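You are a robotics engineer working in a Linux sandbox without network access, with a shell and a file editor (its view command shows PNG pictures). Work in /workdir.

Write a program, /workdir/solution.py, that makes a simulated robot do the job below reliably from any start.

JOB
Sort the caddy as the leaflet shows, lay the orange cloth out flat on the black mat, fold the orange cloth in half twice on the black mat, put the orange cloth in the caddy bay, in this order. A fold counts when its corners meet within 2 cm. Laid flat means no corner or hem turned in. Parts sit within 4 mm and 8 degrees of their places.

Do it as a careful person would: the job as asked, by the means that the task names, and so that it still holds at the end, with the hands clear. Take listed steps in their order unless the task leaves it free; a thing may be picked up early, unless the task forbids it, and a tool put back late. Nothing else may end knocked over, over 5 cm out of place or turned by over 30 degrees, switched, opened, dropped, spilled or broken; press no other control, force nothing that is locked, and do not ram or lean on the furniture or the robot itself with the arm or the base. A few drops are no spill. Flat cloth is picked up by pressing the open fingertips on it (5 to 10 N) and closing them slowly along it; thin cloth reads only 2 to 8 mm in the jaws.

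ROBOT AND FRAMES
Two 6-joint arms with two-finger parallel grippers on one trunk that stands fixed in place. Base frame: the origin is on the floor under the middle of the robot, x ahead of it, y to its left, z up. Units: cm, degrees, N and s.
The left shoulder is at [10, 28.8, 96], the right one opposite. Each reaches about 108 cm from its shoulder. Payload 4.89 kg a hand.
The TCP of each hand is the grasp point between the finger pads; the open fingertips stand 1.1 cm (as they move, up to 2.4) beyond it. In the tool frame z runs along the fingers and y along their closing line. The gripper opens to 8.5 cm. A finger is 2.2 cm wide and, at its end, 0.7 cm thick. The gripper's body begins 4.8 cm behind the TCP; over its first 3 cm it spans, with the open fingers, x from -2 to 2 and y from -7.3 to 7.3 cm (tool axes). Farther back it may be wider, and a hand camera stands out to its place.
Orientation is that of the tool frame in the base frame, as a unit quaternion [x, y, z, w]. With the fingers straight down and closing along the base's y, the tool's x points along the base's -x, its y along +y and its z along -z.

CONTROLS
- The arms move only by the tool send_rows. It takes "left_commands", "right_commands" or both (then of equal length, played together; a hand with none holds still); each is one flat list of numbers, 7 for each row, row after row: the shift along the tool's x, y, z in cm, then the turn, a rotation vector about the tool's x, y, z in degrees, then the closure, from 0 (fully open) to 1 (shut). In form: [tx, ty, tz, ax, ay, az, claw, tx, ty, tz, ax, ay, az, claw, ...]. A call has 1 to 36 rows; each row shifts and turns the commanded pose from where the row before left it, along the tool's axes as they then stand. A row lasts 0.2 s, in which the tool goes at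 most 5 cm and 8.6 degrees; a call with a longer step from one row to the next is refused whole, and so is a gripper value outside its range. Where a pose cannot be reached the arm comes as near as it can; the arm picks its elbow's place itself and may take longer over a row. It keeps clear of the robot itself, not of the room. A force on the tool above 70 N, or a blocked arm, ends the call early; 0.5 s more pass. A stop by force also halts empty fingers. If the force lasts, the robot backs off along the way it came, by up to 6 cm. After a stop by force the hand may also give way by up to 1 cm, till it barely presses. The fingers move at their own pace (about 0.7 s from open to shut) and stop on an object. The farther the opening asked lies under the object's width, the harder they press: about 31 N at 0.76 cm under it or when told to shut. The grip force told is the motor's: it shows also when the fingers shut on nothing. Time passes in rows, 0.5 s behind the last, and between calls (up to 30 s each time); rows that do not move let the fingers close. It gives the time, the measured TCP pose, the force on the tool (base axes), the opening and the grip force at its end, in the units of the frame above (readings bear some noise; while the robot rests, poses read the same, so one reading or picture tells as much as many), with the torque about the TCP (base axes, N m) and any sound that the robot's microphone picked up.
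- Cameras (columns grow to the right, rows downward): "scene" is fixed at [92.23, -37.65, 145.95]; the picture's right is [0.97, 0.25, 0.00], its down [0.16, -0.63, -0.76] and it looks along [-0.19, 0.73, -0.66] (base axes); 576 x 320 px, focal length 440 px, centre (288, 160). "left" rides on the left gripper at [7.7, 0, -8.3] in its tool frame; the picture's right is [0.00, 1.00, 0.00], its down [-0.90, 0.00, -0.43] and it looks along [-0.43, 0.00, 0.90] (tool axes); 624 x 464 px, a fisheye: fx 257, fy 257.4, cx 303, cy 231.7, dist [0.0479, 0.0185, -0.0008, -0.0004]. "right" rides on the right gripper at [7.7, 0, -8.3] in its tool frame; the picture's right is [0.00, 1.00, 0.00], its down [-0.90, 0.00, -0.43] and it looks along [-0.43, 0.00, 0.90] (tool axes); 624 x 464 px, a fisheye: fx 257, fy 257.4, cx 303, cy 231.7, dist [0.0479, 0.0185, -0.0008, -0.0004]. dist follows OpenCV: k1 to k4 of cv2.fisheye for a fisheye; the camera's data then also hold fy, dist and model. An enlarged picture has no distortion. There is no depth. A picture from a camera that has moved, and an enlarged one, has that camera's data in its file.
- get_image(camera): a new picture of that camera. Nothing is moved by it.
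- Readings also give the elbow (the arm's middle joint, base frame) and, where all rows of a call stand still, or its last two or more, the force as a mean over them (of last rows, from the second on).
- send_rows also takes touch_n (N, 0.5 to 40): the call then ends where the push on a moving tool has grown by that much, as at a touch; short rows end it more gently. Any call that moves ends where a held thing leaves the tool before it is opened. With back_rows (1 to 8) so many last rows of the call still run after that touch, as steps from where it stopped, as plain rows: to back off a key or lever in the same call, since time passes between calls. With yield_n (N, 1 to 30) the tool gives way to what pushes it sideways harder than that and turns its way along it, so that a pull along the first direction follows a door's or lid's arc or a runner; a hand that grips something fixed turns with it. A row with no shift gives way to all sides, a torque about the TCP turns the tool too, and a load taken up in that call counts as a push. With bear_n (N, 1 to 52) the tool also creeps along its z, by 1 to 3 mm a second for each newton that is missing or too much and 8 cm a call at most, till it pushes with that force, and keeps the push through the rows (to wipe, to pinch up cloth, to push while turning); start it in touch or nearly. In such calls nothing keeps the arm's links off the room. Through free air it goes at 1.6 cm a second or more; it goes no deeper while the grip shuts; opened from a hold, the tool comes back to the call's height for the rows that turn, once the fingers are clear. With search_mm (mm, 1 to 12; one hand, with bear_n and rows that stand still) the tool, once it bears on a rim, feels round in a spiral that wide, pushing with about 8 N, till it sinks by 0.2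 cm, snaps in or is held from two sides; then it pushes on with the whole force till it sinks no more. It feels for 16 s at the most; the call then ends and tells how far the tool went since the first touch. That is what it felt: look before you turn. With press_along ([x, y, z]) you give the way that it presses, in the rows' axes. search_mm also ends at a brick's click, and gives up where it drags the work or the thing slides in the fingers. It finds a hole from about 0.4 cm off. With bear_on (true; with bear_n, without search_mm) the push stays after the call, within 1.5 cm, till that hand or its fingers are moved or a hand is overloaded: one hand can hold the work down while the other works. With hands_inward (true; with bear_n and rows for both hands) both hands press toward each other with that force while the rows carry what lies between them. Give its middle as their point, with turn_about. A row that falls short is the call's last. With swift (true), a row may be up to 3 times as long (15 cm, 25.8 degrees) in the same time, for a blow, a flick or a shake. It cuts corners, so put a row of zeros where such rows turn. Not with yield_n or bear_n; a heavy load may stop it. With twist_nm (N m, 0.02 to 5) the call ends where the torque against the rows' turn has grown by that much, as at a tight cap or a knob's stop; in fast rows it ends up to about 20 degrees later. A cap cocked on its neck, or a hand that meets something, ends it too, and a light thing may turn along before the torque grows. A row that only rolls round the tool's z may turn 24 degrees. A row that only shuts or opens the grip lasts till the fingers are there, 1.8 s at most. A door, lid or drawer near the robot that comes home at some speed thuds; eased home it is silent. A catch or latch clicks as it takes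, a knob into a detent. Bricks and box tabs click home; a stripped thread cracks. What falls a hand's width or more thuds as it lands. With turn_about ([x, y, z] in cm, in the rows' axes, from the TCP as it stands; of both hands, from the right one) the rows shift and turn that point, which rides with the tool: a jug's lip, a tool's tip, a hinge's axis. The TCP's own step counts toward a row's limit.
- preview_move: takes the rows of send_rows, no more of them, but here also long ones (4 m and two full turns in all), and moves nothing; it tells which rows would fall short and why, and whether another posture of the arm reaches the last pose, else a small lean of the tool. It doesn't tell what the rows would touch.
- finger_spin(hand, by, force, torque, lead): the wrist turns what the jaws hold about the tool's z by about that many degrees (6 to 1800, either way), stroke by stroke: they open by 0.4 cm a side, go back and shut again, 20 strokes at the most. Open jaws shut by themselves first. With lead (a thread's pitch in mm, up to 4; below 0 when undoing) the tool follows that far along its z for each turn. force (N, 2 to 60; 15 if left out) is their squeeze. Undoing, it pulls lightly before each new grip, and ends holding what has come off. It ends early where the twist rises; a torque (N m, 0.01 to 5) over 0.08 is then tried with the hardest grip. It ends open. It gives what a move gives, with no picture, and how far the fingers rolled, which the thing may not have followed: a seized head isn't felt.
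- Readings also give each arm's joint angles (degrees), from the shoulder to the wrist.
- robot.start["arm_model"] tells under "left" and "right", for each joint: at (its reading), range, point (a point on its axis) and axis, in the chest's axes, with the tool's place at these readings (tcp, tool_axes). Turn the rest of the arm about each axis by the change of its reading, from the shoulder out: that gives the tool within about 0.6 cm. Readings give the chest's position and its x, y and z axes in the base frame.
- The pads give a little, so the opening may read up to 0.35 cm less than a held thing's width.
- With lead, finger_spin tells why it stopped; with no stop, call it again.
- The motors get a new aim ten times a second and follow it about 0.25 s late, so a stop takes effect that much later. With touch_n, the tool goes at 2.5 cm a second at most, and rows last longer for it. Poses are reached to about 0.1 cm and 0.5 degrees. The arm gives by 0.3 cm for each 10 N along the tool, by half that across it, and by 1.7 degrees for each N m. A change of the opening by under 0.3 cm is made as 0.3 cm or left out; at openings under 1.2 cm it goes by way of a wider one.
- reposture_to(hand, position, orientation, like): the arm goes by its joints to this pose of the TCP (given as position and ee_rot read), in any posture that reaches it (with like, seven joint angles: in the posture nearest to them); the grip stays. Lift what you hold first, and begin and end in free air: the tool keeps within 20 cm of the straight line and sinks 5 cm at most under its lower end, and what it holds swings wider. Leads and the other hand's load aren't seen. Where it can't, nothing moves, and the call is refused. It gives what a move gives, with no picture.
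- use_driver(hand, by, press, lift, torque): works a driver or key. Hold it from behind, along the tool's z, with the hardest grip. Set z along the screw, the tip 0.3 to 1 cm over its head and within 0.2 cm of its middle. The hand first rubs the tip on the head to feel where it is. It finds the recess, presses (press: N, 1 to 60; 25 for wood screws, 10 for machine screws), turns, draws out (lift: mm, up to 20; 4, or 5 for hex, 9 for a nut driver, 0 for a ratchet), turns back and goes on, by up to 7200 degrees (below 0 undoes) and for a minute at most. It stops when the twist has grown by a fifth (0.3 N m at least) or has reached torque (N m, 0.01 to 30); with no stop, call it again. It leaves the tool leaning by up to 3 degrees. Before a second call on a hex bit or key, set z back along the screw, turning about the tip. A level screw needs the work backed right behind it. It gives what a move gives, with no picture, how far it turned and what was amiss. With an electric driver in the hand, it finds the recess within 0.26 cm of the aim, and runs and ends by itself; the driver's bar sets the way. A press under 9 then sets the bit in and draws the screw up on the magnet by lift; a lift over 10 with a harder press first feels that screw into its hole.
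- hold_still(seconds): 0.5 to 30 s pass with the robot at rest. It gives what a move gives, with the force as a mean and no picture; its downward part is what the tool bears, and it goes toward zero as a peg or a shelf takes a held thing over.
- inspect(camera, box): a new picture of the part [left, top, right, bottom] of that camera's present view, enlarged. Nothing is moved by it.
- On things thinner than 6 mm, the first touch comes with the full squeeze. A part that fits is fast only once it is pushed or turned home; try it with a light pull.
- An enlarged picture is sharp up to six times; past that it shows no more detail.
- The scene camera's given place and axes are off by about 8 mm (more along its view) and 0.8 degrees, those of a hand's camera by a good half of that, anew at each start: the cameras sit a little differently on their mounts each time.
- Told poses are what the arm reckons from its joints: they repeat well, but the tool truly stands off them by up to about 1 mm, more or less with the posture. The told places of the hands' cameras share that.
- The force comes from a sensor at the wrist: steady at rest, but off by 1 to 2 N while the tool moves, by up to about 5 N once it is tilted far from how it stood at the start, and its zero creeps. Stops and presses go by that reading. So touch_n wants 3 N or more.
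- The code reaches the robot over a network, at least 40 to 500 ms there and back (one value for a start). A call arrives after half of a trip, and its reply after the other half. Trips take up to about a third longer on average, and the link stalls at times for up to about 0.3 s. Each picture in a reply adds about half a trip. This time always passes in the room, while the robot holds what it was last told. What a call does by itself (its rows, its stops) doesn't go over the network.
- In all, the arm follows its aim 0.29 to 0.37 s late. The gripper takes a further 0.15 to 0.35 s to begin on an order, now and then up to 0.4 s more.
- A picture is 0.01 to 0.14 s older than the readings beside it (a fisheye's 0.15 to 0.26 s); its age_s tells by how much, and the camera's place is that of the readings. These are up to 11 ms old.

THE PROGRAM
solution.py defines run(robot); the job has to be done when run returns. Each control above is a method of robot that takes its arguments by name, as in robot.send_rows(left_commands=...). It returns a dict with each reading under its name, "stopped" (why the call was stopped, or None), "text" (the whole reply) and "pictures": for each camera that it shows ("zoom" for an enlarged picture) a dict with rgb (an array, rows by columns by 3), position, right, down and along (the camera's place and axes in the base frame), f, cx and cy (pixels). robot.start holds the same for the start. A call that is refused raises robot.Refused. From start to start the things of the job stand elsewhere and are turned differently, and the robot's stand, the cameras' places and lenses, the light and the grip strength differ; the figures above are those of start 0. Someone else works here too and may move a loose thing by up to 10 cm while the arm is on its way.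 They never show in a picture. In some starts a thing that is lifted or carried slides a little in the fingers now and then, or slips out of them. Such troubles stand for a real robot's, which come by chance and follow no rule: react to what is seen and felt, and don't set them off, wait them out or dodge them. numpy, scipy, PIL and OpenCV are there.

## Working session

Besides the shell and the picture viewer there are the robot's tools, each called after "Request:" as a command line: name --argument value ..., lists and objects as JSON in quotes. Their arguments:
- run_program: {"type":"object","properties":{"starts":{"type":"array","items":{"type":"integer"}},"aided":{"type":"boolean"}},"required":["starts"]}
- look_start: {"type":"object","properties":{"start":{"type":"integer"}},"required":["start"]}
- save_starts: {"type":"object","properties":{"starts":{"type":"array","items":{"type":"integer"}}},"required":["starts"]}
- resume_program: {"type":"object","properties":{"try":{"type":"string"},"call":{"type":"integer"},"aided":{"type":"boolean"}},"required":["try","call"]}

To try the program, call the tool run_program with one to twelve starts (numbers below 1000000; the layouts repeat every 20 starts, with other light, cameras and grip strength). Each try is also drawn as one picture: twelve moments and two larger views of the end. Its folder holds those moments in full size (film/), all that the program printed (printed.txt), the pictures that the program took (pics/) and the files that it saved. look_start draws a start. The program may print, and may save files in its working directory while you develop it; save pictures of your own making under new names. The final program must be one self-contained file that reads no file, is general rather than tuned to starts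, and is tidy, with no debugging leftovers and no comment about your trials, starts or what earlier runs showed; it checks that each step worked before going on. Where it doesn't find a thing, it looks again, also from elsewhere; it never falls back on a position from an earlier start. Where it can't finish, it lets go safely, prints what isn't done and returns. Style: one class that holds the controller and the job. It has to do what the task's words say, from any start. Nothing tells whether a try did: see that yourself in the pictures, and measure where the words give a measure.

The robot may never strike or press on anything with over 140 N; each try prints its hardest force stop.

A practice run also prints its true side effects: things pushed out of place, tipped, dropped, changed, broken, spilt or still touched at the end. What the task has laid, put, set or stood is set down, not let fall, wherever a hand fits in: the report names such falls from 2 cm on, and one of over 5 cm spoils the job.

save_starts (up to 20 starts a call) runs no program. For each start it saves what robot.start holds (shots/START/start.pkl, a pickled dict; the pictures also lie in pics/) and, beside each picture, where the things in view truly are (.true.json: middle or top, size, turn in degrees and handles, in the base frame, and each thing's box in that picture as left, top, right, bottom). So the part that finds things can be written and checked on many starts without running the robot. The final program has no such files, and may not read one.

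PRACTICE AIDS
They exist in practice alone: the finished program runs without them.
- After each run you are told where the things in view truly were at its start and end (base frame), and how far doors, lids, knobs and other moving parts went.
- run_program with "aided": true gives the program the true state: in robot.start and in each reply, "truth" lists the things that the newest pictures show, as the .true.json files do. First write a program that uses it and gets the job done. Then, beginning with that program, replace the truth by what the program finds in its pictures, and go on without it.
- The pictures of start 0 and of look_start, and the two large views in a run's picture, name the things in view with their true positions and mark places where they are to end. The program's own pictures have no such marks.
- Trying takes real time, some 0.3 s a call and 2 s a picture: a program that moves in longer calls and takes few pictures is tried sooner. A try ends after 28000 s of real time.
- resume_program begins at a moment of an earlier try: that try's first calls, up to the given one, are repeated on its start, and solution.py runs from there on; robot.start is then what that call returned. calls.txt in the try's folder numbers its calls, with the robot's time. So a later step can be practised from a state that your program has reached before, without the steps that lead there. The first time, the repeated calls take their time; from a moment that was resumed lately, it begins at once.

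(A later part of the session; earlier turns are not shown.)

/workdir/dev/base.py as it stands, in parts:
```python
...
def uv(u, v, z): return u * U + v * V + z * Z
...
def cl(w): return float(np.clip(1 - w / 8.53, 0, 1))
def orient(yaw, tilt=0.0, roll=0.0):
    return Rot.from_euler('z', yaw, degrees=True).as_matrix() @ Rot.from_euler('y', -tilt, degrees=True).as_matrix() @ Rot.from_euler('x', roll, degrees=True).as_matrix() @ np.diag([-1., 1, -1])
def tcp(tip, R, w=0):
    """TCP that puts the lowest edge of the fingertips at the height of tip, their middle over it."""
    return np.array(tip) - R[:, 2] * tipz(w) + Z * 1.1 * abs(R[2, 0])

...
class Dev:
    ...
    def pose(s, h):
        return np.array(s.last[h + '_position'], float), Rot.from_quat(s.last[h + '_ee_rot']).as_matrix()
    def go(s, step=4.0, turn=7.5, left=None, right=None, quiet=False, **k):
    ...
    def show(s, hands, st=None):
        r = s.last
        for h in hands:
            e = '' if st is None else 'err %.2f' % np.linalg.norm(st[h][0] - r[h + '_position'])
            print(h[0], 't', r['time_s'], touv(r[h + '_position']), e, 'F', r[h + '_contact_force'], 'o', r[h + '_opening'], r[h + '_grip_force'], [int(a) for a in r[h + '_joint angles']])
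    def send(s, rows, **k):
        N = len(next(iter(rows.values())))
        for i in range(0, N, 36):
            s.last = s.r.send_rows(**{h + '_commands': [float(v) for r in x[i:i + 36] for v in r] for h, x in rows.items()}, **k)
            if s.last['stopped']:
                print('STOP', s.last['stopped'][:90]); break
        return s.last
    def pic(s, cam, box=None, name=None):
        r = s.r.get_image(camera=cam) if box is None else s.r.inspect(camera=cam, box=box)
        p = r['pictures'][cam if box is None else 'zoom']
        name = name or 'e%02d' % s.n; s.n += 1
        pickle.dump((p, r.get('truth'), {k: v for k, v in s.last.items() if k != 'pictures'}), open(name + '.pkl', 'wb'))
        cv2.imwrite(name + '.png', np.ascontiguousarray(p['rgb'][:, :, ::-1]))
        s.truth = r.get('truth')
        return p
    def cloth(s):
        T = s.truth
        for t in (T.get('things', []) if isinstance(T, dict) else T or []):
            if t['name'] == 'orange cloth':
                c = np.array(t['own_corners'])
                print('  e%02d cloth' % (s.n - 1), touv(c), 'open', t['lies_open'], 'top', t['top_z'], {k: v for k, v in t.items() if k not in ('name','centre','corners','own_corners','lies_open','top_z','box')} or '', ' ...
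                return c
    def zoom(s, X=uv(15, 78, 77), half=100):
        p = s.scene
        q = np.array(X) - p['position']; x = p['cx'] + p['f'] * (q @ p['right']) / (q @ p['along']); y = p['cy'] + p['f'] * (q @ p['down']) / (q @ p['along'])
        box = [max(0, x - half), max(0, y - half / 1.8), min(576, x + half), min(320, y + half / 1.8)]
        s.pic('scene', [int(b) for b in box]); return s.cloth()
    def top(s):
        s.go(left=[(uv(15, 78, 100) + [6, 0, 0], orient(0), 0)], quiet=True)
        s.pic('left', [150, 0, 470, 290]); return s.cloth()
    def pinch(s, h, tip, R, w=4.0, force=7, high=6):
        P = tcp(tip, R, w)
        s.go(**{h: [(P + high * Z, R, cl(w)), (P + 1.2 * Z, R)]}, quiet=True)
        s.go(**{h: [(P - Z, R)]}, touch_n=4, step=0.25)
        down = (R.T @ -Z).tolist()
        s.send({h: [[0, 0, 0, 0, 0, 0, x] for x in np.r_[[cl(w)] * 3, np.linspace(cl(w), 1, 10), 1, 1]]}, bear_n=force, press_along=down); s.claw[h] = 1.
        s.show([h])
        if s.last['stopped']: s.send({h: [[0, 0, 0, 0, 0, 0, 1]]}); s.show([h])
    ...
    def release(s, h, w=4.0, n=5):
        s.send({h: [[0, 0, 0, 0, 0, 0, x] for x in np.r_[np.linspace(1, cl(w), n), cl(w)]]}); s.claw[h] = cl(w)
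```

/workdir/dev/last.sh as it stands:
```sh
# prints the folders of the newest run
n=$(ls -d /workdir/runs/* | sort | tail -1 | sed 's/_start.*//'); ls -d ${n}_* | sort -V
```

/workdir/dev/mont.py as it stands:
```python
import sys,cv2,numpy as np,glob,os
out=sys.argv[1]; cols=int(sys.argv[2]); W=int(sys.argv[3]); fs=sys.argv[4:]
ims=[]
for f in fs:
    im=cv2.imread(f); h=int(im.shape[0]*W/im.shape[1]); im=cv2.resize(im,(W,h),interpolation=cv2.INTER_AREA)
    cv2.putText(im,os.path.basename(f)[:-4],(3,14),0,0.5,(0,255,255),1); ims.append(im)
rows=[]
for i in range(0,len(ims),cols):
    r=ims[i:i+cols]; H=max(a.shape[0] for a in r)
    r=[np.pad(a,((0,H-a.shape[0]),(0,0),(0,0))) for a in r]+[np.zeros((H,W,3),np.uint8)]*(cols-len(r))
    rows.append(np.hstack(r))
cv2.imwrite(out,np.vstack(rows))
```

```bash
cd /workdir; r=$(sh dev/last.sh); cat $r/log.txt; python3 dev/mont.py v/m.png 3 500 $r/e*.png
```

```text
l t 32.0 [5.1, 90.1, 98.0] err 0.15 F [0.3, 0.4, -0.7] o 8.52 0.1 [-28, 21, 0, 88, 110, 90, 31]
r t 32.0 [20.0, 55.0, 98.0] err 0.06 F [-1.1, -1.9, 0.7] o 8.52 0.1 [46, 37, 0, 72, 130, 94, 11]
STOP stopped in row 8 (right hand): the force on the tool changed by as much as was asked; the 
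r t 36.3 [17.4, 67.5, 76.9] err 1.02 F [-1.4, -1.9, 2.0] o 4.52 0.4 [48, 69, 0, 44, 134, 95, 11]
r t 41.1 [17.4, 67.5, 77.0]  F [-2.3, -3.0, 7.5] o 0.2 33.1 [48, 68, 0, 44, 135, 94, 12]
STOP stopped in row 8 (left hand): the force on the tool changed by as much as was asked; the c
l t 46.5 [12.0, 85.8, 76.6] err 0.92 F [-0.1, 0.4, 1.3] o 3.96 0.1 [-21, 37, 0, 99, 137, 89, 78]
l t 55.5 [12.0, 85.8, 76.8]  F [0.4, 0.3, 6.2] o 0.28 6.3 [-21, 37, 0, 99, 137, 89, 78]
  e00 cloth [[8.9, 87.7, 75.5], [17.4, 68.2, 76.2], [31.1, 76.1, 74.3], [35.5, 90.7, 74.2]] open 0.6 top 78.6  wall 83
l t 59.7 [22.1, 89.5, 106.0] err 0.40 F [-0.4, 0.5, -0.5] o 0.28 5.3 [-14, 32, 0, 60, 92, 90, 75]
r t 59.7 [21.8, 65.7, 106.6] err 0.09 F [-1.2, -1.5, -0.9] o 0.2 32.9 [45, 53, 0, 30, 105, 93, 9]
  e01 cloth [[19.7, 91.9, 104.8], [21.8, 66.3, 105.8], [22.6, 66.6, 81.1], [22.8, 91.6, 81.9]] open 0.19 top 107.3  wall 99
l t 61.7 [28.0, 90.5, 101.4] err 0.03 F [-0.6, 0.4, 0.0] o 0.28 5.6 [-11, 40, 0, 53, 94, 89, 78]
r t 61.7 [27.9, 65.5, 101.6] err 0.10 F [-1.4, -1.3, 0.5] o 0.2 32.9 [40, 50, 0, 43, 116, 92, 6]
  e02 cloth [[25.5, 93.0, 100.2], [27.9, 66.1, 100.8], [28.2, 67.5, 76.1], [30.8, 93.3, 77.3]] open 0.17 top 102.3  wall 106
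l t 64.4 [15.1, 90.6, 90.5] err 0.13 F [0.0, 0.3, -0.7] o 0.28 6.3 [-20, 32, 0, 82, 115, 90, 69]
r t 64.4 [14.8, 65.5, 90.7] err 0.07 F [-0.9, -1.1, 0.2] o 0.2 33.2 [50, 58, 0, 45, 124, 95, 14]
  e03 cloth [[12.7, 93.1, 89.2], [14.8, 66.1, 89.8], [27.4, 66.0, 74.3], [29.2, 92.6, 74.3]] open 0.53 top 91.3  wall 116
l t 67.2 [3.0, 90.5, 77.1] err 0.05 F [0.1, -0.1, 0.0] o 0.28 5.7 [-30, 36, 0, 100, 137, 90, 59]
r t 67.2 [2.9, 65.6, 77.4] err 0.07 F [-1.0, -1.4, 0.2] o 0.2 32.5 [58, 73, 0, 34, 128, 98, 21]
  e04 cloth [[0.5, 93.0, 75.8], [2.9, 66.1, 76.5], [25.8, 64.1, 74.3], [27.5, 91.6, 74.3]] open 0.92 top 78.0  wall 127
l t 76.7 [3.0, 90.4, 87.0] err 0.06 F [0.0, -0.5, -0.6] o 4.04 0.1 [-30, 27, 0, 97, 124, 90, 59]
r t 76.7 [25.1, 45.1, 97.8] err 0.21 F [-1.5, -1.2, 0.2] o 4.0 0.0 [42, 23, 0, 94, 139, 93, 6]
  e05 cloth [[0.3, 93.5, 75.2], [-0.7, 66.3, 74.6], [25.8, 64.1, 74.3], [27.5, 91.6, 74.4]] open 0.99 top 75.6  wall 149
```

View /workdir/v/m.png

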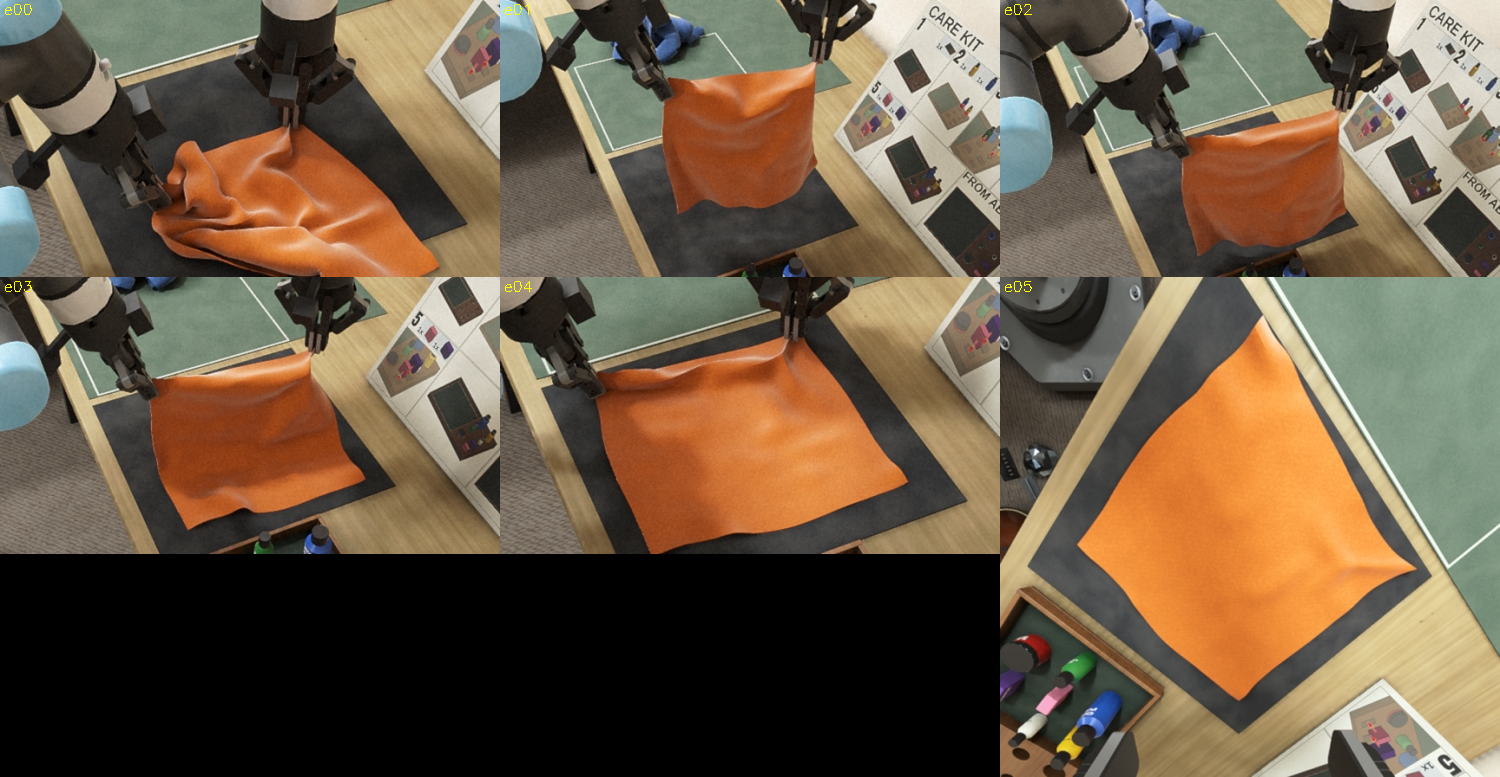

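```bash
cd /workdir; tail -2 runs/008_start1/calls.txt; cat dev/base.py > solution.py; cat >> solution.py <<'EOF'

def run(robot):
    d = Dev(robot)
    RR=orient(45,22); RL=orient(90)
    d.go(left=[(uv(3,91,90),RL)],right=[(uv(5,60,92),RR)])
    d.pinch('right',uv(0.6,68.2,74.4),RR,4.0)
    d.pic('right',[220,150,390,320])
    d.pinch('left',uv(2.6,91.2,74.4),RL,4)
    d.pic('left',[220,150,390,320])
    L=[];Rr=[]
    for a in np.linspace(0,1,9)[1:]:
        s=(1-np.cos(a*np.pi))/2; z=74.5+9*np.sin(a*np.pi)+0.6*s
        Q=orient(90-90*s)
        L.append((tcp(uv(2.6+s*22.6,91.2-1.8*s,z),Q),Q)); Rr.append((tcp(uv(0.6+s*23.2,68.2-2.2*s,z),RR),RR))
    d.go(left=L[:4],right=Rr[:4],step=1.5)
    d.zoom(half=80)
    d.go(left=L[4:],right=Rr[4:],step=1.5)
    d.zoom(half=80); d.pic('right',[220,150,390,320]);d.pic('left',[220,150,390,320])
    d.release('left'); d.release('right')
    d.zoom(half=80)
    d.go(left=[(d.pose('left')[0]+10*Z,None)],right=[(d.pose('right')[0]+10*Z,None),(uv(25,45,98),None)])
    d.zoom(half=80)
    d.top()
EOF
```

```text
34 80.0 s send_rows
35 80.0 s inspect
```

Request:
resume_program --try "008_start1" --call 35 --aided true

```text
start 1: the program ran to its end; ended at 124 s after 23 calls; force stops 0; side effects: none; picture: runs/009_start1/film.png
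truly, at the start (base frame, cm): blue guitar polish bottle middle [83.8, 27.0, 79.1], turned -45.0 degrees; yellow fretboard oil bottle middle [88.5, 22.3, 78.6], turned -45.0 degrees; green string cleaner bottle middle [77.4, 25.2, 78.1], turned -45.0 degrees; white nut lubricant bottle middle [86.8, 15.9, 77.6], turned -45.0 degrees; red wax pot middle [75.7, 18.9, 76.5], turned -45.0 degrees; purple coarse fret eraser middle [80.4, 14.2, 76.7], turned -45.0 degrees; pink fine fret eraser middle [82.1, 20.6, 76.7], turned -45.0 degrees; orange cloth middle [96.6, 35.7, 75.6], its own corners [[96.6, 45.8, 74.1], [87.1, 35.0, 74.1], [99.2, 26.5, 74.1], [108.1, 36.4, 74.2]], 32% lying open; black mat top [66.5, 44.6, 74.2], turned -45.0 degrees; caddy bay top [82.1, 20.6, 74.7], turned -45.0 degrees; blue t-shirt middle [32.9, 81.8, 77.1], its own corners (two of the hem, then the upper outer ends) [[25.4, 80.7, 74.4], [29.5, 80.1, 74.4], [39.2, 78.3, 74.3], [22.3, 84.5, 74.3]], the middle of its top edge [43.8, 88.8, 75.6], 18% lying open
truly, at the end (base frame, cm): blue guitar polish bottle middle [83.8, 27.0, 79.1], turned -45.0 degrees; yellow fretboard oil bottle middle [88.5, 22.3, 78.6], turned -45.0 degrees; green string cleaner bottle middle [77.4, 25.2, 78.1], turned -45.0 degrees; white nut lubricant bottle middle [86.8, 15.9, 77.6], turned -45.0 degrees; red wax pot middle [75.7, 18.9, 76.5], turned -45.0 degrees; purple coarse fret eraser middle [80.4, 14.2, 76.7], turned -45.0 degrees; pink fine fret eraser middle [82.1, 20.6, 76.7], turned -45.0 degrees; orange cloth middle [69.9, 38.0, 74.8], its own corners [[83.4, 45.8, 74.3], [61.0, 29.5, 74.8], [59.6, 27.9, 74.3], [82.0, 44.1, 74.3]], 39% lying open; black mat top [66.5, 44.6, 74.2], turned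 -45.0 degrees; caddy bay top [82.1, 20.6, 74.7], turned -45.0 degrees; leaflet middle [102.5, 57.9, 87.3], turned -44.0 degrees; care kit caddy middle [86.3, 16.3, 75.3], turned -45.0 degrees
```

```bash
cd /workdir; r=$(sh dev/last.sh); grep -v STOP $r/log.txt; python3 dev/mont.py v/m.png 5 360 $r/e*.png
```

```text
l t 83.7 [3.0, 90.9, 90.0] err 0.08 F [0.1, -0.4, -0.3] o 8.48 0.0 [-30, 26, 0, 94, 120, 89, 59]
r t 83.7 [4.9, 59.9, 92.2] err 0.21 F [-1.9, -1.7, -0.3] o 4.0 0.1 [56, 52, 0, 53, 127, 93, 10]
r t 88.0 [0.6, 67.4, 76.7] err 0.76 F [-1.2, -1.4, 1.7] o 4.0 0.6 [58, 78, 0, 24, 124, 95, 12]
r t 98.3 [0.6, 67.4, 76.8]  F [-0.6, -1.7, 6.7] o 0.28 14.8 [58, 78, 0, 24, 124, 95, 12]
l t 102.0 [2.6, 91.2, 76.6] err 0.89 F [0.0, -0.3, 1.5] o 4.0 0.0 [-31, 37, 0, 100, 137, 90, 59]
l t 106.2 [2.6, 91.2, 76.7]  F [-3.4, -1.8, 6.9] o 0.2 32.5 [-31, 37, 0, 99, 137, 90, 59]
l t 109.6 [14.0, 90.0, 85.7] err 0.55 F [-5.6, -5.0, 0.0] o 0.2 32.9 [-21, 34, 0, 87, 122, 89, 23]
r t 109.6 [12.2, 66.3, 86.4] err 0.14 F [3.2, 3.8, -0.1] o 0.24 14.8 [50, 61, 0, 44, 128, 92, 5]
  e02 cloth [[14.1, 93.1, 84.8], [12.2, 65.3, 84.4], [22.2, 62.2, 74.3], [26.2, 89.5, 74.4]] open 0.52 top 86.1  wall 86
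l t 112.8 [25.2, 89.4, 77.6] err 0.09 F [-7.6, -6.5, 0.6] o 0.24 33.1 [-13, 48, 0, 76, 124, 89, -12]
r t 112.8 [23.8, 65.2, 77.9] err 0.20 F [5.6, 5.6, 0.6] o 0.24 14.0 [42, 62, 0, 57, 141, 88, -2]
  e03 cloth [[27.6, 91.9, 76.5], [23.8, 64.2, 75.9], [22.3, 62.4, 74.3], [26.5, 89.6, 74.3]] open 0.39 top 77.5  wall 102
  e06 cloth [[27.3, 91.1, 74.6], [22.5, 63.9, 74.8], [22.4, 61.9, 74.3], [26.9, 89.1, 74.3]] open 0.4 top 77.1  wall 126
l t 121.7 [25.2, 89.7, 87.7] err 0.08 F [0.2, 0.5, -0.4] o 4.0 0.0 [-13, 41, 0, 72, 114, 90, -12]
r t 121.7 [24.9, 44.9, 97.9] err 0.15 F [-1.2, -1.5, 0.1] o 4.04 0.0 [40, 23, 0, 94, 139, 88, -4]
  e07 cloth [[26.6, 91.4, 74.3], [22.3, 64.0, 74.8], [22.4, 61.9, 74.3], [26.8, 89.2, 74.3]] open 0.39 top 77.0  wall 132
  e08 cloth [[26.6, 91.4, 74.3], [22.3, 64.0, 74.8], [22.4, 61.9, 74.3], [26.8, 89.2, 74.3]] open 0.39 top 77.0  wall 135
```

View /workdir/v/m.png

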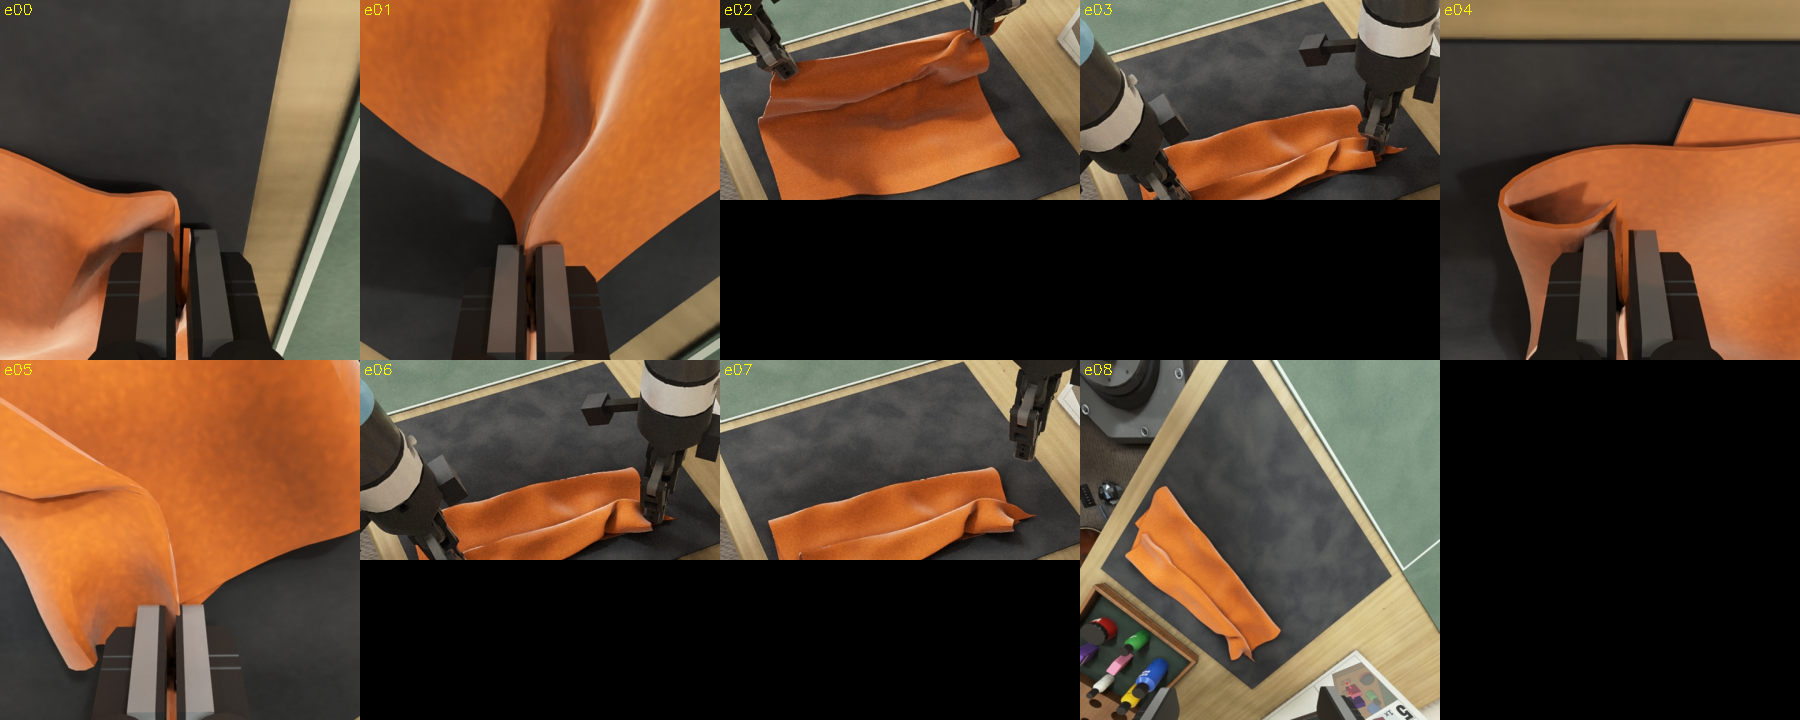

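```bash
cd /workdir; python3 - <<'EOF'
s=open('dev/base.py').read()
s=s.replace("+ Z * 1.1 * abs(R[2, 0])","+ Z * (1.1 * abs(R[2, 0]) + (w / 2 + .7) * abs(R[2, 1]))")
s+='''
    def hem(s, h, edge, inward, R, gather=2.5, out=0.5, force=7, high=5):
        w = gather + out; sg = np.sign(R[:, 1] @ inward)
        P = tcp(edge + inward * (gather - w / 2), R, w)
        s.go(**{h: [(P + high * Z, R, cl(w)), (P + 1.0 * Z, R)]}, quiet=True)
        s.go(**{h: [(P - Z, R)]}, touch_n=4, step=0.25, quiet=True)
        down = (R.T @ -Z).tolist(); n = 6
        rows = [[0, 0, 0, 0, 0, 0, cl(w)]] * 2 + [[0, sg * w / 2 / n, 0, 0, 0, 0, x] for x in np.linspace(cl(w), 1, n + 1)[1:]] + [[0, 0, 0, 0, 0, 0, 1]]
        s.send({h: rows}, bear_n=force, press_along=down); s.claw[h] = 1.
        s.show([h])
        if s.last['stopped']: s.send({h: [[0, 0, 0, 0, 0, 0, 1]]}); s.show([h])
'''
open('dev/base.py','w').write(s)
EOF
cat dev/base.py > solution.py; cat >> solution.py <<'EOF'

def run(robot):
    d = Dev(robot)
    RR=orient(45,22); RL=orient(45)
    d.go(left=[(uv(3,91,90),RL)],right=[(uv(5,60,92),RR)])
    d.hem('right',uv(-0.7,67.8,74.4),U,RR,2.5,0.5)
    d.pic('right',[220,150,390,320])
    d.hem('left',uv(0.3,92,74.4),U,RL,3.0,-0.4)
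    d.pic('left',[220,150,390,320]); d.cloth()
    L=[];Rr=[]
    for a in np.linspace(0,1,11)[1:]:
        s=(1-np.cos(a*np.pi))/2; z=74.5+13*np.sin(a*np.pi)+0.6*s
        Q=orient(45,0,35*min(1,a*1.3)); Q2=orient(45,22,35*min(1,a*1.3))
        L.append((tcp(uv(3.3+s*21.6,92-1.9*s,z),Q),Q)); Rr.append((tcp(uv(1.8+s*21.6,67.8-1.9*s,z),Q2),Q2))
    d.go(left=L[:5],right=Rr[:5],step=1.5)
    d.zoom(half=80)
    d.go(left=L[5:],right=Rr[5:],step=1.5)
    d.zoom(half=80); d.pic('right',[220,150,390,320]);d.pic('left',[220,150,390,320])
    w=3.2
    d.send({h:[[0,w/2/4,0,0,0,0,x] for x in np.linspace(1,cl(w),5)[1:]]+[[0,0,0,0,0,0,cl(w)]]*2 for h in ('left','right')}); d.claw={'left':cl(w),'right':cl(w)}
    d.zoom(half=80)
    d.go(step=1.5,left=[(d.pose('left')[0]+3*U+1*Z,None),(d.pose('left')[0]+3*U+10*Z,None)],right=[(d.pose('right')[0]+3*U+1*Z,None),(d.pose('right')[0]+3*U+10*Z,None)])
    d.go(right=[(uv(25,45,98),RR)])
    d.zoom(half=80)
    d.top()
EOF
```

```text
(no output)
```

Request:
resume_program --try "008_start1" --call 35 --aided true

```text
start 1: the program ran to its end; ended at 112 s after 23 calls; force stops 0; side effects: none; picture: runs/010_start1/film.png
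truly, at the start (base frame, cm): blue guitar polish bottle middle [83.8, 27.0, 79.1], turned -45.0 degrees; yellow fretboard oil bottle middle [88.5, 22.3, 78.6], turned -45.0 degrees; green string cleaner bottle middle [77.4, 25.2, 78.1], turned -45.0 degrees; white nut lubricant bottle middle [86.8, 15.9, 77.6], turned -45.0 degrees; red wax pot middle [75.7, 18.9, 76.5], turned -45.0 degrees; purple coarse fret eraser middle [80.4, 14.2, 76.7], turned -45.0 degrees; pink fine fret eraser middle [82.1, 20.6, 76.7], turned -45.0 degrees; orange cloth middle [96.6, 35.7, 75.6], its own corners [[96.6, 45.8, 74.1], [87.1, 35.0, 74.1], [99.2, 26.5, 74.1], [108.1, 36.4, 74.2]], 32% lying open; black mat top [66.5, 44.6, 74.2], turned -45.0 degrees; caddy bay top [82.1, 20.6, 74.7], turned -45.0 degrees; blue t-shirt middle [32.9, 81.8, 77.1], its own corners (two of the hem, then the upper outer ends) [[25.4, 80.7, 74.4], [29.5, 80.1, 74.4], [39.2, 78.3, 74.3], [22.3, 84.5, 74.3]], the middle of its top edge [43.8, 88.8, 75.6], 18% lying open
truly, at the end (base frame, cm): blue guitar polish bottle middle [83.8, 27.0, 79.1], turned -45.0 degrees; yellow fretboard oil bottle middle [88.5, 22.3, 78.6], turned -45.0 degrees; green string cleaner bottle middle [77.4, 25.2, 78.1], turned -45.0 degrees; white nut lubricant bottle middle [86.8, 15.9, 77.6], turned -45.0 degrees; red wax pot middle [75.7, 18.9, 76.5], turned -45.0 degrees; purple coarse fret eraser middle [80.4, 14.2, 76.7], turned -45.0 degrees; pink fine fret eraser middle [82.1, 20.6, 76.7], turned -45.0 degrees; orange cloth middle [65.4, 40.4, 74.9], its own corners [[53.7, 53.0, 74.3], [60.3, 27.1, 74.3], [64.4, 26.6, 74.3], [80.9, 48.5, 74.3]], 64% lying open; black mat top [66.5, 44.6, 74.2], turned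 -45.0 degrees; caddy bay top [82.1, 20.6, 74.7], turned -45.0 degrees; leaflet middle [102.5, 57.9, 87.3], turned -44.0 degrees; care kit caddy middle [86.3, 16.3, 75.3], turned -45.0 degrees
```

```bash
cd /workdir; r=$(sh dev/last.sh); grep -v STOP $r/log.txt; python3 dev/mont.py v/m.png 5 360 $r/e*.png
```

```text
l t 82.5 [3.0, 90.9, 90.0] err 0.08 F [-0.5, 0.3, -0.8] o 8.48 0.0 [-30, 26, 0, 94, 120, 89, 14]
r t 82.5 [4.9, 59.9, 92.1] err 0.15 F [-1.4, -1.9, 0.1] o 4.0 0.1 [56, 52, 0, 54, 128, 93, 10]
r t 89.0 [1.5, 66.9, 76.8]  F [-4.7, 0.5, 6.6] o 0.24 32.6 [57, 76, 0, 29, 127, 94, 11]
l t 95.9 [3.3, 92.0, 76.7]  F [-2.0, 0.7, 6.6] o 0.08 32.8 [-30, 38, 0, 98, 136, 90, 14]
  e01 cloth [[1.8, 93.6, 74.3], [1.6, 66.3, 74.4], [25.2, 64.4, 74.3], [26.4, 92.0, 74.4]] open 0.92 top 76.0  wall 37
l t 97.9 [5.7, 91.8, 84.2] err 11.22 F [-0.7, 0.0, -1.1] o 0.0 25.8 [-25, 34, 0, 90, 122, 98, 19]
r t 97.9 [4.2, 66.8, 84.6] err 11.10 F [-2.5, -0.8, -0.4] o 0.24 32.6 [53, 66, 0, 37, 127, 84, 8]
  e02 cloth [[-2.3, 91.0, 74.4], [3.7, 66.1, 82.2], [25.5, 64.3, 74.3], [25.7, 91.9, 74.3]] open 0.93 top 83.7  wall 44
l t 103.1 [26.3, 90.1, 77.5] err 0.05 F [-1.7, -0.1, -0.9] o 0.0 26.3 [-4, 66, 0, 41, 82, 115, 46]
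r t 103.1 [24.8, 65.1, 77.7] err 0.10 F [-4.3, -1.0, -0.1] o 0.24 32.7 [32, 65, 0, 55, 133, 51, -14]
  e03 cloth [[0.8, 75.1, 74.3], [23.5, 64.3, 75.6], [26.8, 64.4, 74.3], [22.9, 91.5, 74.3]] open 0.62 top 77.5  wall 62
  e06 cloth [[0.6, 75.4, 74.3], [23.3, 62.1, 74.3], [26.7, 64.3, 74.3], [22.9, 91.5, 74.3]] open 0.64 top 77.5  wall 72
l t 108.0 [28.0, 90.1, 88.4] err 0.06 F [-2.2, -0.2, -1.6] o 3.24 0.1 [-3, 64, 0, 28, 67, 115, 46]
r t 108.0 [26.4, 64.8, 88.5] err 0.04 F [-3.7, -1.1, -1.9] o 3.24 0.1 [31, 57, 0, 54, 123, 50, -16]
r t 109.9 [24.9, 45.0, 98.0] err 0.05 F [-2.0, -0.9, 0.2] o 3.24 0.0 [40, 23, 0, 94, 140, 88, -3]
  e07 cloth [[0.5, 75.4, 74.3], [23.5, 61.8, 74.3], [26.7, 64.3, 74.3], [22.9, 91.5, 74.3]] open 0.64 top 77.5  wall 81
  e08 cloth [[0.5, 75.4, 74.3], [23.5, 61.8, 74.3], [26.7, 64.3, 74.3], [22.9, 91.5, 74.3]] open 0.64 top 77.5  wall 84
```

View /workdir/v/m.png

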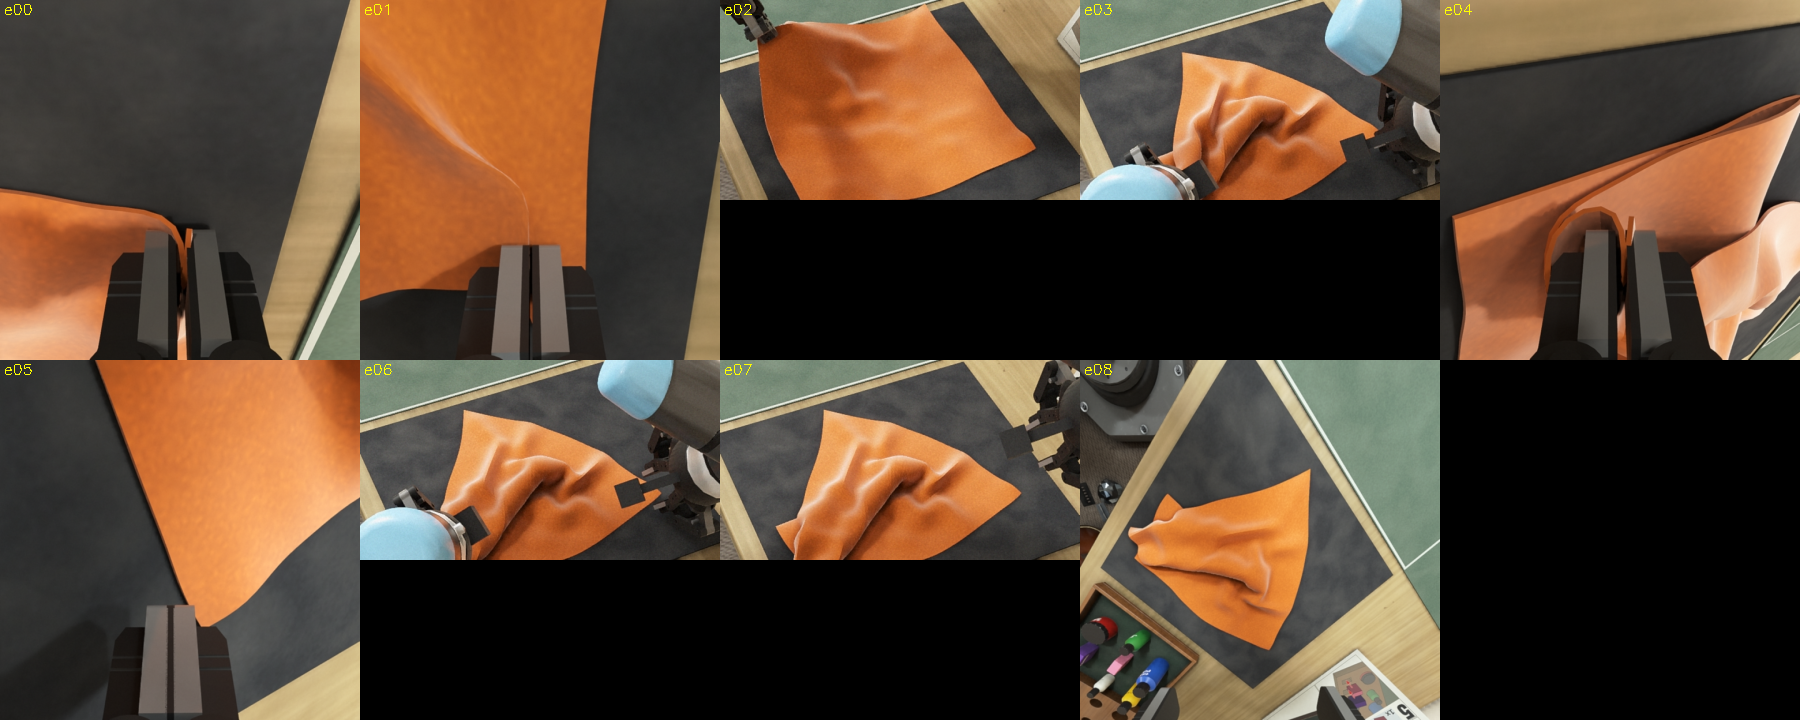

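```bash
cd /workdir; sed -i "s/d.hem('left',uv(0.3,92,74.4),U,RL,3.0,-0.4)/d.hem('left',uv(0.3,92.2,74.4),U,RL,2.8,0.7)/; s/uv(3.3+s\*21.6,92-1.9/uv(3.1+s*21.8,92.2-1.9/" solution.py
```

```text
(no output)
```

Request:
resume_program --try "008_start1" --call 35 --aided true

```text
start 1: the program ran to its end; ended at 113 s after 23 calls; force stops 0; side effects: none; picture: runs/011_start1/film.png
truly, at the start (base frame, cm): blue guitar polish bottle middle [83.8, 27.0, 79.1], turned -45.0 degrees; yellow fretboard oil bottle middle [88.5, 22.3, 78.6], turned -45.0 degrees; green string cleaner bottle middle [77.4, 25.2, 78.1], turned -45.0 degrees; white nut lubricant bottle middle [86.8, 15.9, 77.6], turned -45.0 degrees; red wax pot middle [75.7, 18.9, 76.5], turned -45.0 degrees; purple coarse fret eraser middle [80.4, 14.2, 76.7], turned -45.0 degrees; pink fine fret eraser middle [82.1, 20.6, 76.7], turned -45.0 degrees; orange cloth middle [96.6, 35.7, 75.6], its own corners [[96.6, 45.8, 74.1], [87.1, 35.0, 74.1], [99.2, 26.5, 74.1], [108.1, 36.4, 74.2]], 32% lying open; black mat top [66.5, 44.6, 74.2], turned -45.0 degrees; caddy bay top [82.1, 20.6, 74.7], turned -45.0 degrees; blue t-shirt middle [32.9, 81.8, 77.1], its own corners (two of the hem, then the upper outer ends) [[25.4, 80.7, 74.4], [29.5, 80.1, 74.4], [39.2, 78.3, 74.3], [22.3, 84.5, 74.3]], the middle of its top edge [43.8, 88.8, 75.6], 18% lying open
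truly, at the end (base frame, cm): blue guitar polish bottle middle [83.8, 27.0, 79.1], turned -45.0 degrees; yellow fretboard oil bottle middle [88.5, 22.3, 78.6], turned -45.0 degrees; green string cleaner bottle middle [77.4, 25.2, 78.1], turned -45.0 degrees; white nut lubricant bottle middle [86.8, 15.9, 77.6], turned -45.0 degrees; red wax pot middle [75.7, 18.9, 76.5], turned -45.0 degrees; purple coarse fret eraser middle [80.4, 14.2, 76.7], turned -45.0 degrees; pink fine fret eraser middle [82.1, 20.6, 76.7], turned -45.0 degrees; orange cloth middle [69.7, 40.1, 74.7], its own corners [[81.9, 46.7, 77.5], [60.8, 30.8, 76.4], [63.3, 27.8, 74.3], [83.2, 46.5, 74.3]], 43% lying open; black mat top [66.5, 44.6, 74.2], turned -45.0 degrees; caddy bay top [82.1, 20.6, 74.7], turned -45.0 degrees; leaflet middle [102.5, 57.9, 87.3], turned -44.0 degrees; care kit caddy middle [86.3, 16.3, 75.3], turned -45.0 degrees
```

```bash
cd /workdir; r=$(sh dev/last.sh); grep -v STOP $r/log.txt | cut -c1-130; python3 dev/mont.py v/m.png 4 330 $r/e0[1-8].png
```

```text
l t 82.3 [3.0, 91.0, 90.0] err 0.05 F [-0.4, 0.1, -0.5] o 8.48 0.0 [-30, 26, 0, 94, 120, 89, 14]
r t 82.3 [4.9, 59.9, 92.1] err 0.16 F [-1.8, -1.3, 0.5] o 4.0 0.1 [56, 52, 0, 54, 128, 94, 10]
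r t 89.0 [1.7, 67.0, 76.8]  F [-3.1, 0.1, 6.3] o 0.28 5.4 [57, 76, 0, 29, 127, 94, 11]
l t 95.3 [3.0, 92.2, 76.7]  F [-1.3, 1.1, 6.0] o 0.24 33.0 [-30, 38, 0, 98, 136, 90, 14]
  e01 cloth [[3.0, 92.5, 75.7], [1.6, 66.3, 74.3], [25.4, 64.3, 74.3], [26.4, 92.0, 74.4]] open 0.92 top 75.7  wall 34
l t 99.2 [15.0, 91.3, 90.0] err 0.32 F [-0.6, 0.4, -1.4] o 0.24 32.7 [-14, 41, 0, 68, 97, 109, 32]
r t 99.2 [13.6, 66.1, 90.5] err 0.07 F [-3.3, -1.0, -1.3] o 0.28 5.6 [43, 57, 0, 48, 127, 66, -1]
  e02 cloth [[14.6, 91.5, 89.1], [12.7, 65.3, 88.2], [25.1, 64.4, 74.3], [26.2, 91.9, 74.4]] open 0.54 top 89.5  wall 48
l t 103.0 [26.3, 90.3, 77.4] err 0.04 F [-1.6, 0.1, -1.3] o 0.24 32.7 [-4, 66, 0, 40, 82, 116, 46]
r t 103.0 [24.7, 65.1, 77.7] err 0.06 F [-3.8, -0.8, -0.8] o 0.28 5.0 [32, 65, 0, 55, 133, 51, -14]
  e03 cloth [[25.7, 90.5, 76.7], [23.4, 64.3, 75.6], [25.2, 64.5, 74.3], [26.2, 91.4, 74.3]] open 0.43 top 76.8  wall 62
  e06 cloth [[24.1, 90.7, 78.0], [21.0, 65.1, 76.6], [25.1, 64.4, 74.3], [25.9, 91.6, 74.3]] open 0.43 top 78.0  wall 72
l t 107.9 [28.0, 90.3, 88.4] err 0.06 F [-1.9, 0.0, -1.7] o 3.2 0.0 [-3, 65, 0, 26, 67, 115, 46]
r t 107.9 [26.4, 64.8, 88.6] err 0.01 F [-3.6, -0.9, -1.7] o 3.2 0.1 [31, 57, 0, 54, 123, 50, -16]
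r t 110.0 [25.0, 45.0, 98.0] err 0.06 F [-1.9, -1.0, -0.4] o 3.2 0.1 [40, 23, 0, 94, 139, 88, -3]
  e07 cloth [[24.9, 90.9, 77.5], [21.2, 64.8, 76.4], [25.1, 64.4, 74.3], [26.0, 91.7, 74.3]] open 0.43 top 77.5  wall 79
  e08 cloth [[24.9, 90.9, 77.5], [21.2, 64.8, 76.4], [25.1, 64.4, 74.3], [26.0, 91.7, 74.3]] open 0.43 top 77.5  wall 83
```

View /workdir/v/m.png

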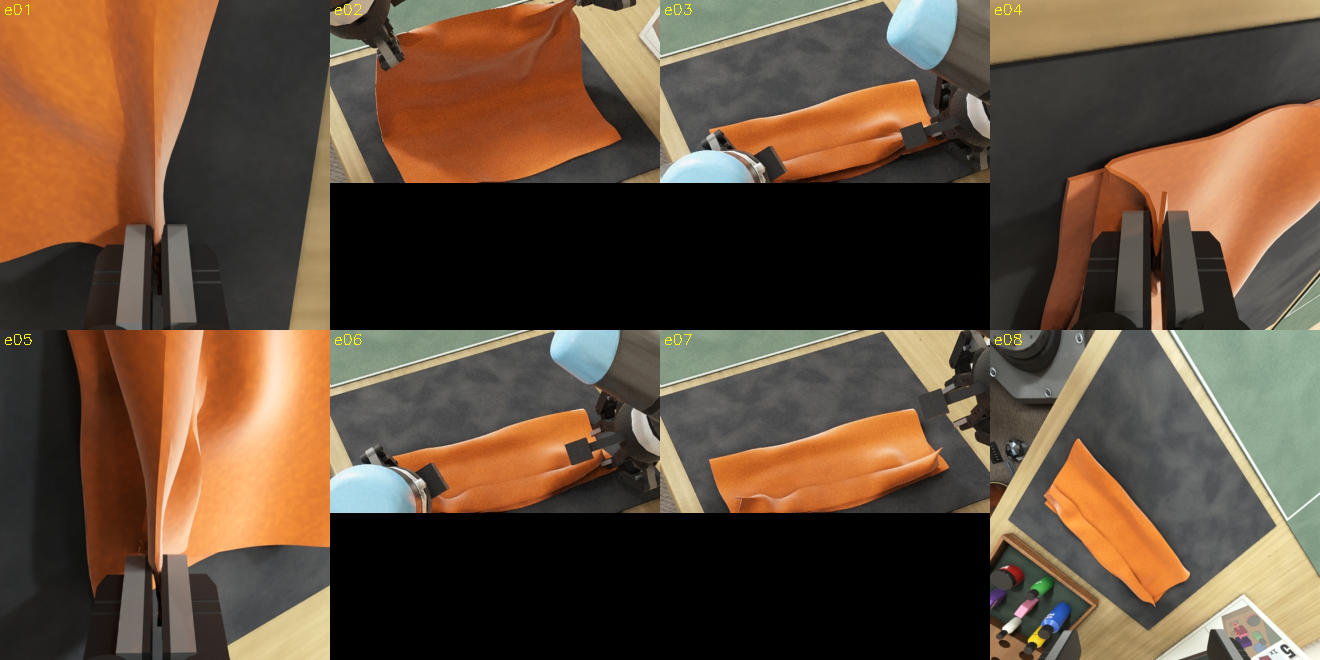

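```bash
cd /workdir; cat dev/base.py > solution.py; cat >> solution.py <<'EOF'

def run(robot):
    d = Dev(robot)
    RR=orient(45,20); RL=orient(45)
    d.go(left=[(uv(13,91,90),RL)],right=[(uv(13,60,92),RR)])
    d.pinch('right',uv(12.6,66.8,74.4),RR,4.5)
    d.pinch('left',uv(13.9,91,74.4),RL,4.5)
    d.zoom(half=80)
    def both(*w,step=1.5):
        d.go(left=[(tcp(uv(u+.6,91.2,z),RL),RL) for u,z in w],right=[(tcp(uv(u-.6,66.6,z),RR),RR) for u,z in w],step=step)
    both((13.2,88),(10,89))
    d.zoom(half=80)
    both((10,86),(13,84.5))
    d.zoom(half=80)
    both((20,78.5),(23,74.9))
    d.zoom(half=80)
    w=3.5
    d.send({h:[[0,0,0,0,0,0,x] for x in np.linspace(1,cl(w),4)[1:]]+[[0,0,0,0,0,0,cl(w)]] for h in ('left','right')}); d.claw={'left':cl(w),'right':cl(w)}
    d.zoom(half=80)
    d.go(step=1.5,left=[(d.pose('left')[0]+10*Z,None)],right=[(d.pose('right')[0]+10*Z,None)])
    d.go(right=[(uv(25,45,98),RR)])
    d.zoom(half=80)
    d.top()
EOF
```

```text
(no output)
```

Request:
resume_program --try "008_start1" --call 35 --aided true

```text
start 1: the program ran to its end; ended at 127 s after 22 calls; force stops 0; side effects: none; picture: runs/012_start1/film.png
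truly, at the start (base frame, cm): blue guitar polish bottle middle [83.8, 27.0, 79.1], turned -45.0 degrees; yellow fretboard oil bottle middle [88.5, 22.3, 78.6], turned -45.0 degrees; green string cleaner bottle middle [77.4, 25.2, 78.1], turned -45.0 degrees; white nut lubricant bottle middle [86.8, 15.9, 77.6], turned -45.0 degrees; red wax pot middle [75.7, 18.9, 76.5], turned -45.0 degrees; purple coarse fret eraser middle [80.4, 14.2, 76.7], turned -45.0 degrees; pink fine fret eraser middle [82.1, 20.6, 76.7], turned -45.0 degrees; orange cloth middle [96.6, 35.7, 75.6], its own corners [[96.6, 45.8, 74.1], [87.1, 35.0, 74.1], [99.2, 26.5, 74.1], [108.1, 36.4, 74.2]], 32% lying open; black mat top [66.5, 44.6, 74.2], turned -45.0 degrees; caddy bay top [82.1, 20.6, 74.7], turned -45.0 degrees; blue t-shirt middle [32.9, 81.8, 77.1], its own corners (two of the hem, then the upper outer ends) [[25.4, 80.7, 74.4], [29.5, 80.1, 74.4], [39.2, 78.3, 74.3], [22.3, 84.5, 74.3]], the middle of its top edge [43.8, 88.8, 75.6], 18% lying open
truly, at the end (base frame, cm): blue guitar polish bottle middle [83.8, 27.0, 79.1], turned -45.0 degrees; yellow fretboard oil bottle middle [88.5, 22.3, 78.6], turned -45.0 degrees; green string cleaner bottle middle [77.4, 25.2, 78.1], turned -45.0 degrees; white nut lubricant bottle middle [86.8, 15.9, 77.6], turned -45.0 degrees; red wax pot middle [75.7, 18.9, 76.5], turned -45.0 degrees; purple coarse fret eraser middle [80.4, 14.2, 76.7], turned -45.0 degrees; pink fine fret eraser middle [82.1, 20.6, 76.7], turned -45.0 degrees; orange cloth middle [68.3, 42.1, 74.6], its own corners [[74.4, 57.8, 74.9], [53.9, 39.0, 74.5], [55.3, 34.9, 74.4], [74.7, 54.7, 74.4]], 51% lying open; black mat top [66.5, 44.6, 74.2], turned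 -45.0 degrees; caddy bay top [82.1, 20.6, 74.7], turned -45.0 degrees; leaflet middle [102.5, 57.9, 87.3], turned -44.0 degrees; care kit caddy middle [86.3, 16.3, 75.3], turned -45.0 degrees
```

```bash
cd /workdir; r=$(sh dev/last.sh); grep -E "cloth|\]  F|left the" $r/log.txt | cut -c1-130; python3 dev/mont.py v/m.png 4 330 $r/e0[0-8].png; tail -1 $r/calls.txt
```

```text
r t 95.3 [12.6, 66.1, 77.0]  F [-2.9, -0.9, 6.5] o 0.44 3.8 [50, 68, 0, 45, 133, 92, 5]
l t 109.3 [14.0, 91.0, 76.8]  F [0.0, 0.1, 7.2] o 0.4 3.6 [-21, 42, 0, 89, 132, 90, 23]
  e00 cloth [[2.1, 93.5, 74.9], [0.9, 65.5, 74.5], [23.1, 63.3, 74.3], [25.7, 91.1, 74.3]] open 0.87 top 76.1  wall 114
  e01 cloth [[9.5, 92.7, 76.5], [10.0, 64.9, 77.5], [10.6, 63.4, 79.2], [11.6, 91.1, 77.1]] open 0.13 top 90.3  wall 127
  e02 cloth [[10.0, 93.1, 74.3], [8.9, 65.3, 74.3], [13.4, 63.4, 74.7], [11.5, 91.1, 74.3]] open 0.23 top 86.1  wall 135
  e03 cloth [[11.6, 93.3, 74.9], [10.6, 65.3, 74.5], [14.8, 63.4, 74.3], [14.0, 91.4, 74.4]] open 0.49 top 76.6  wall 148
  e04 cloth [[11.7, 93.5, 74.9], [10.5, 65.7, 74.5], [14.4, 63.8, 74.4], [14.1, 91.5, 74.4]] open 0.51 top 77.2  wall 155
  e05 cloth [[11.7, 93.5, 74.9], [10.5, 65.7, 74.5], [14.4, 63.8, 74.4], [14.1, 91.5, 74.4]] open 0.51 top 77.2  wall 161
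  e06 cloth [[11.7, 93.5, 74.9], [10.5, 65.7, 74.5], [14.4, 63.8, 74.4], [14.1, 91.5, 74.4]] open 0.51 top 77.2  wall 165
57 126.8 s inspect
```

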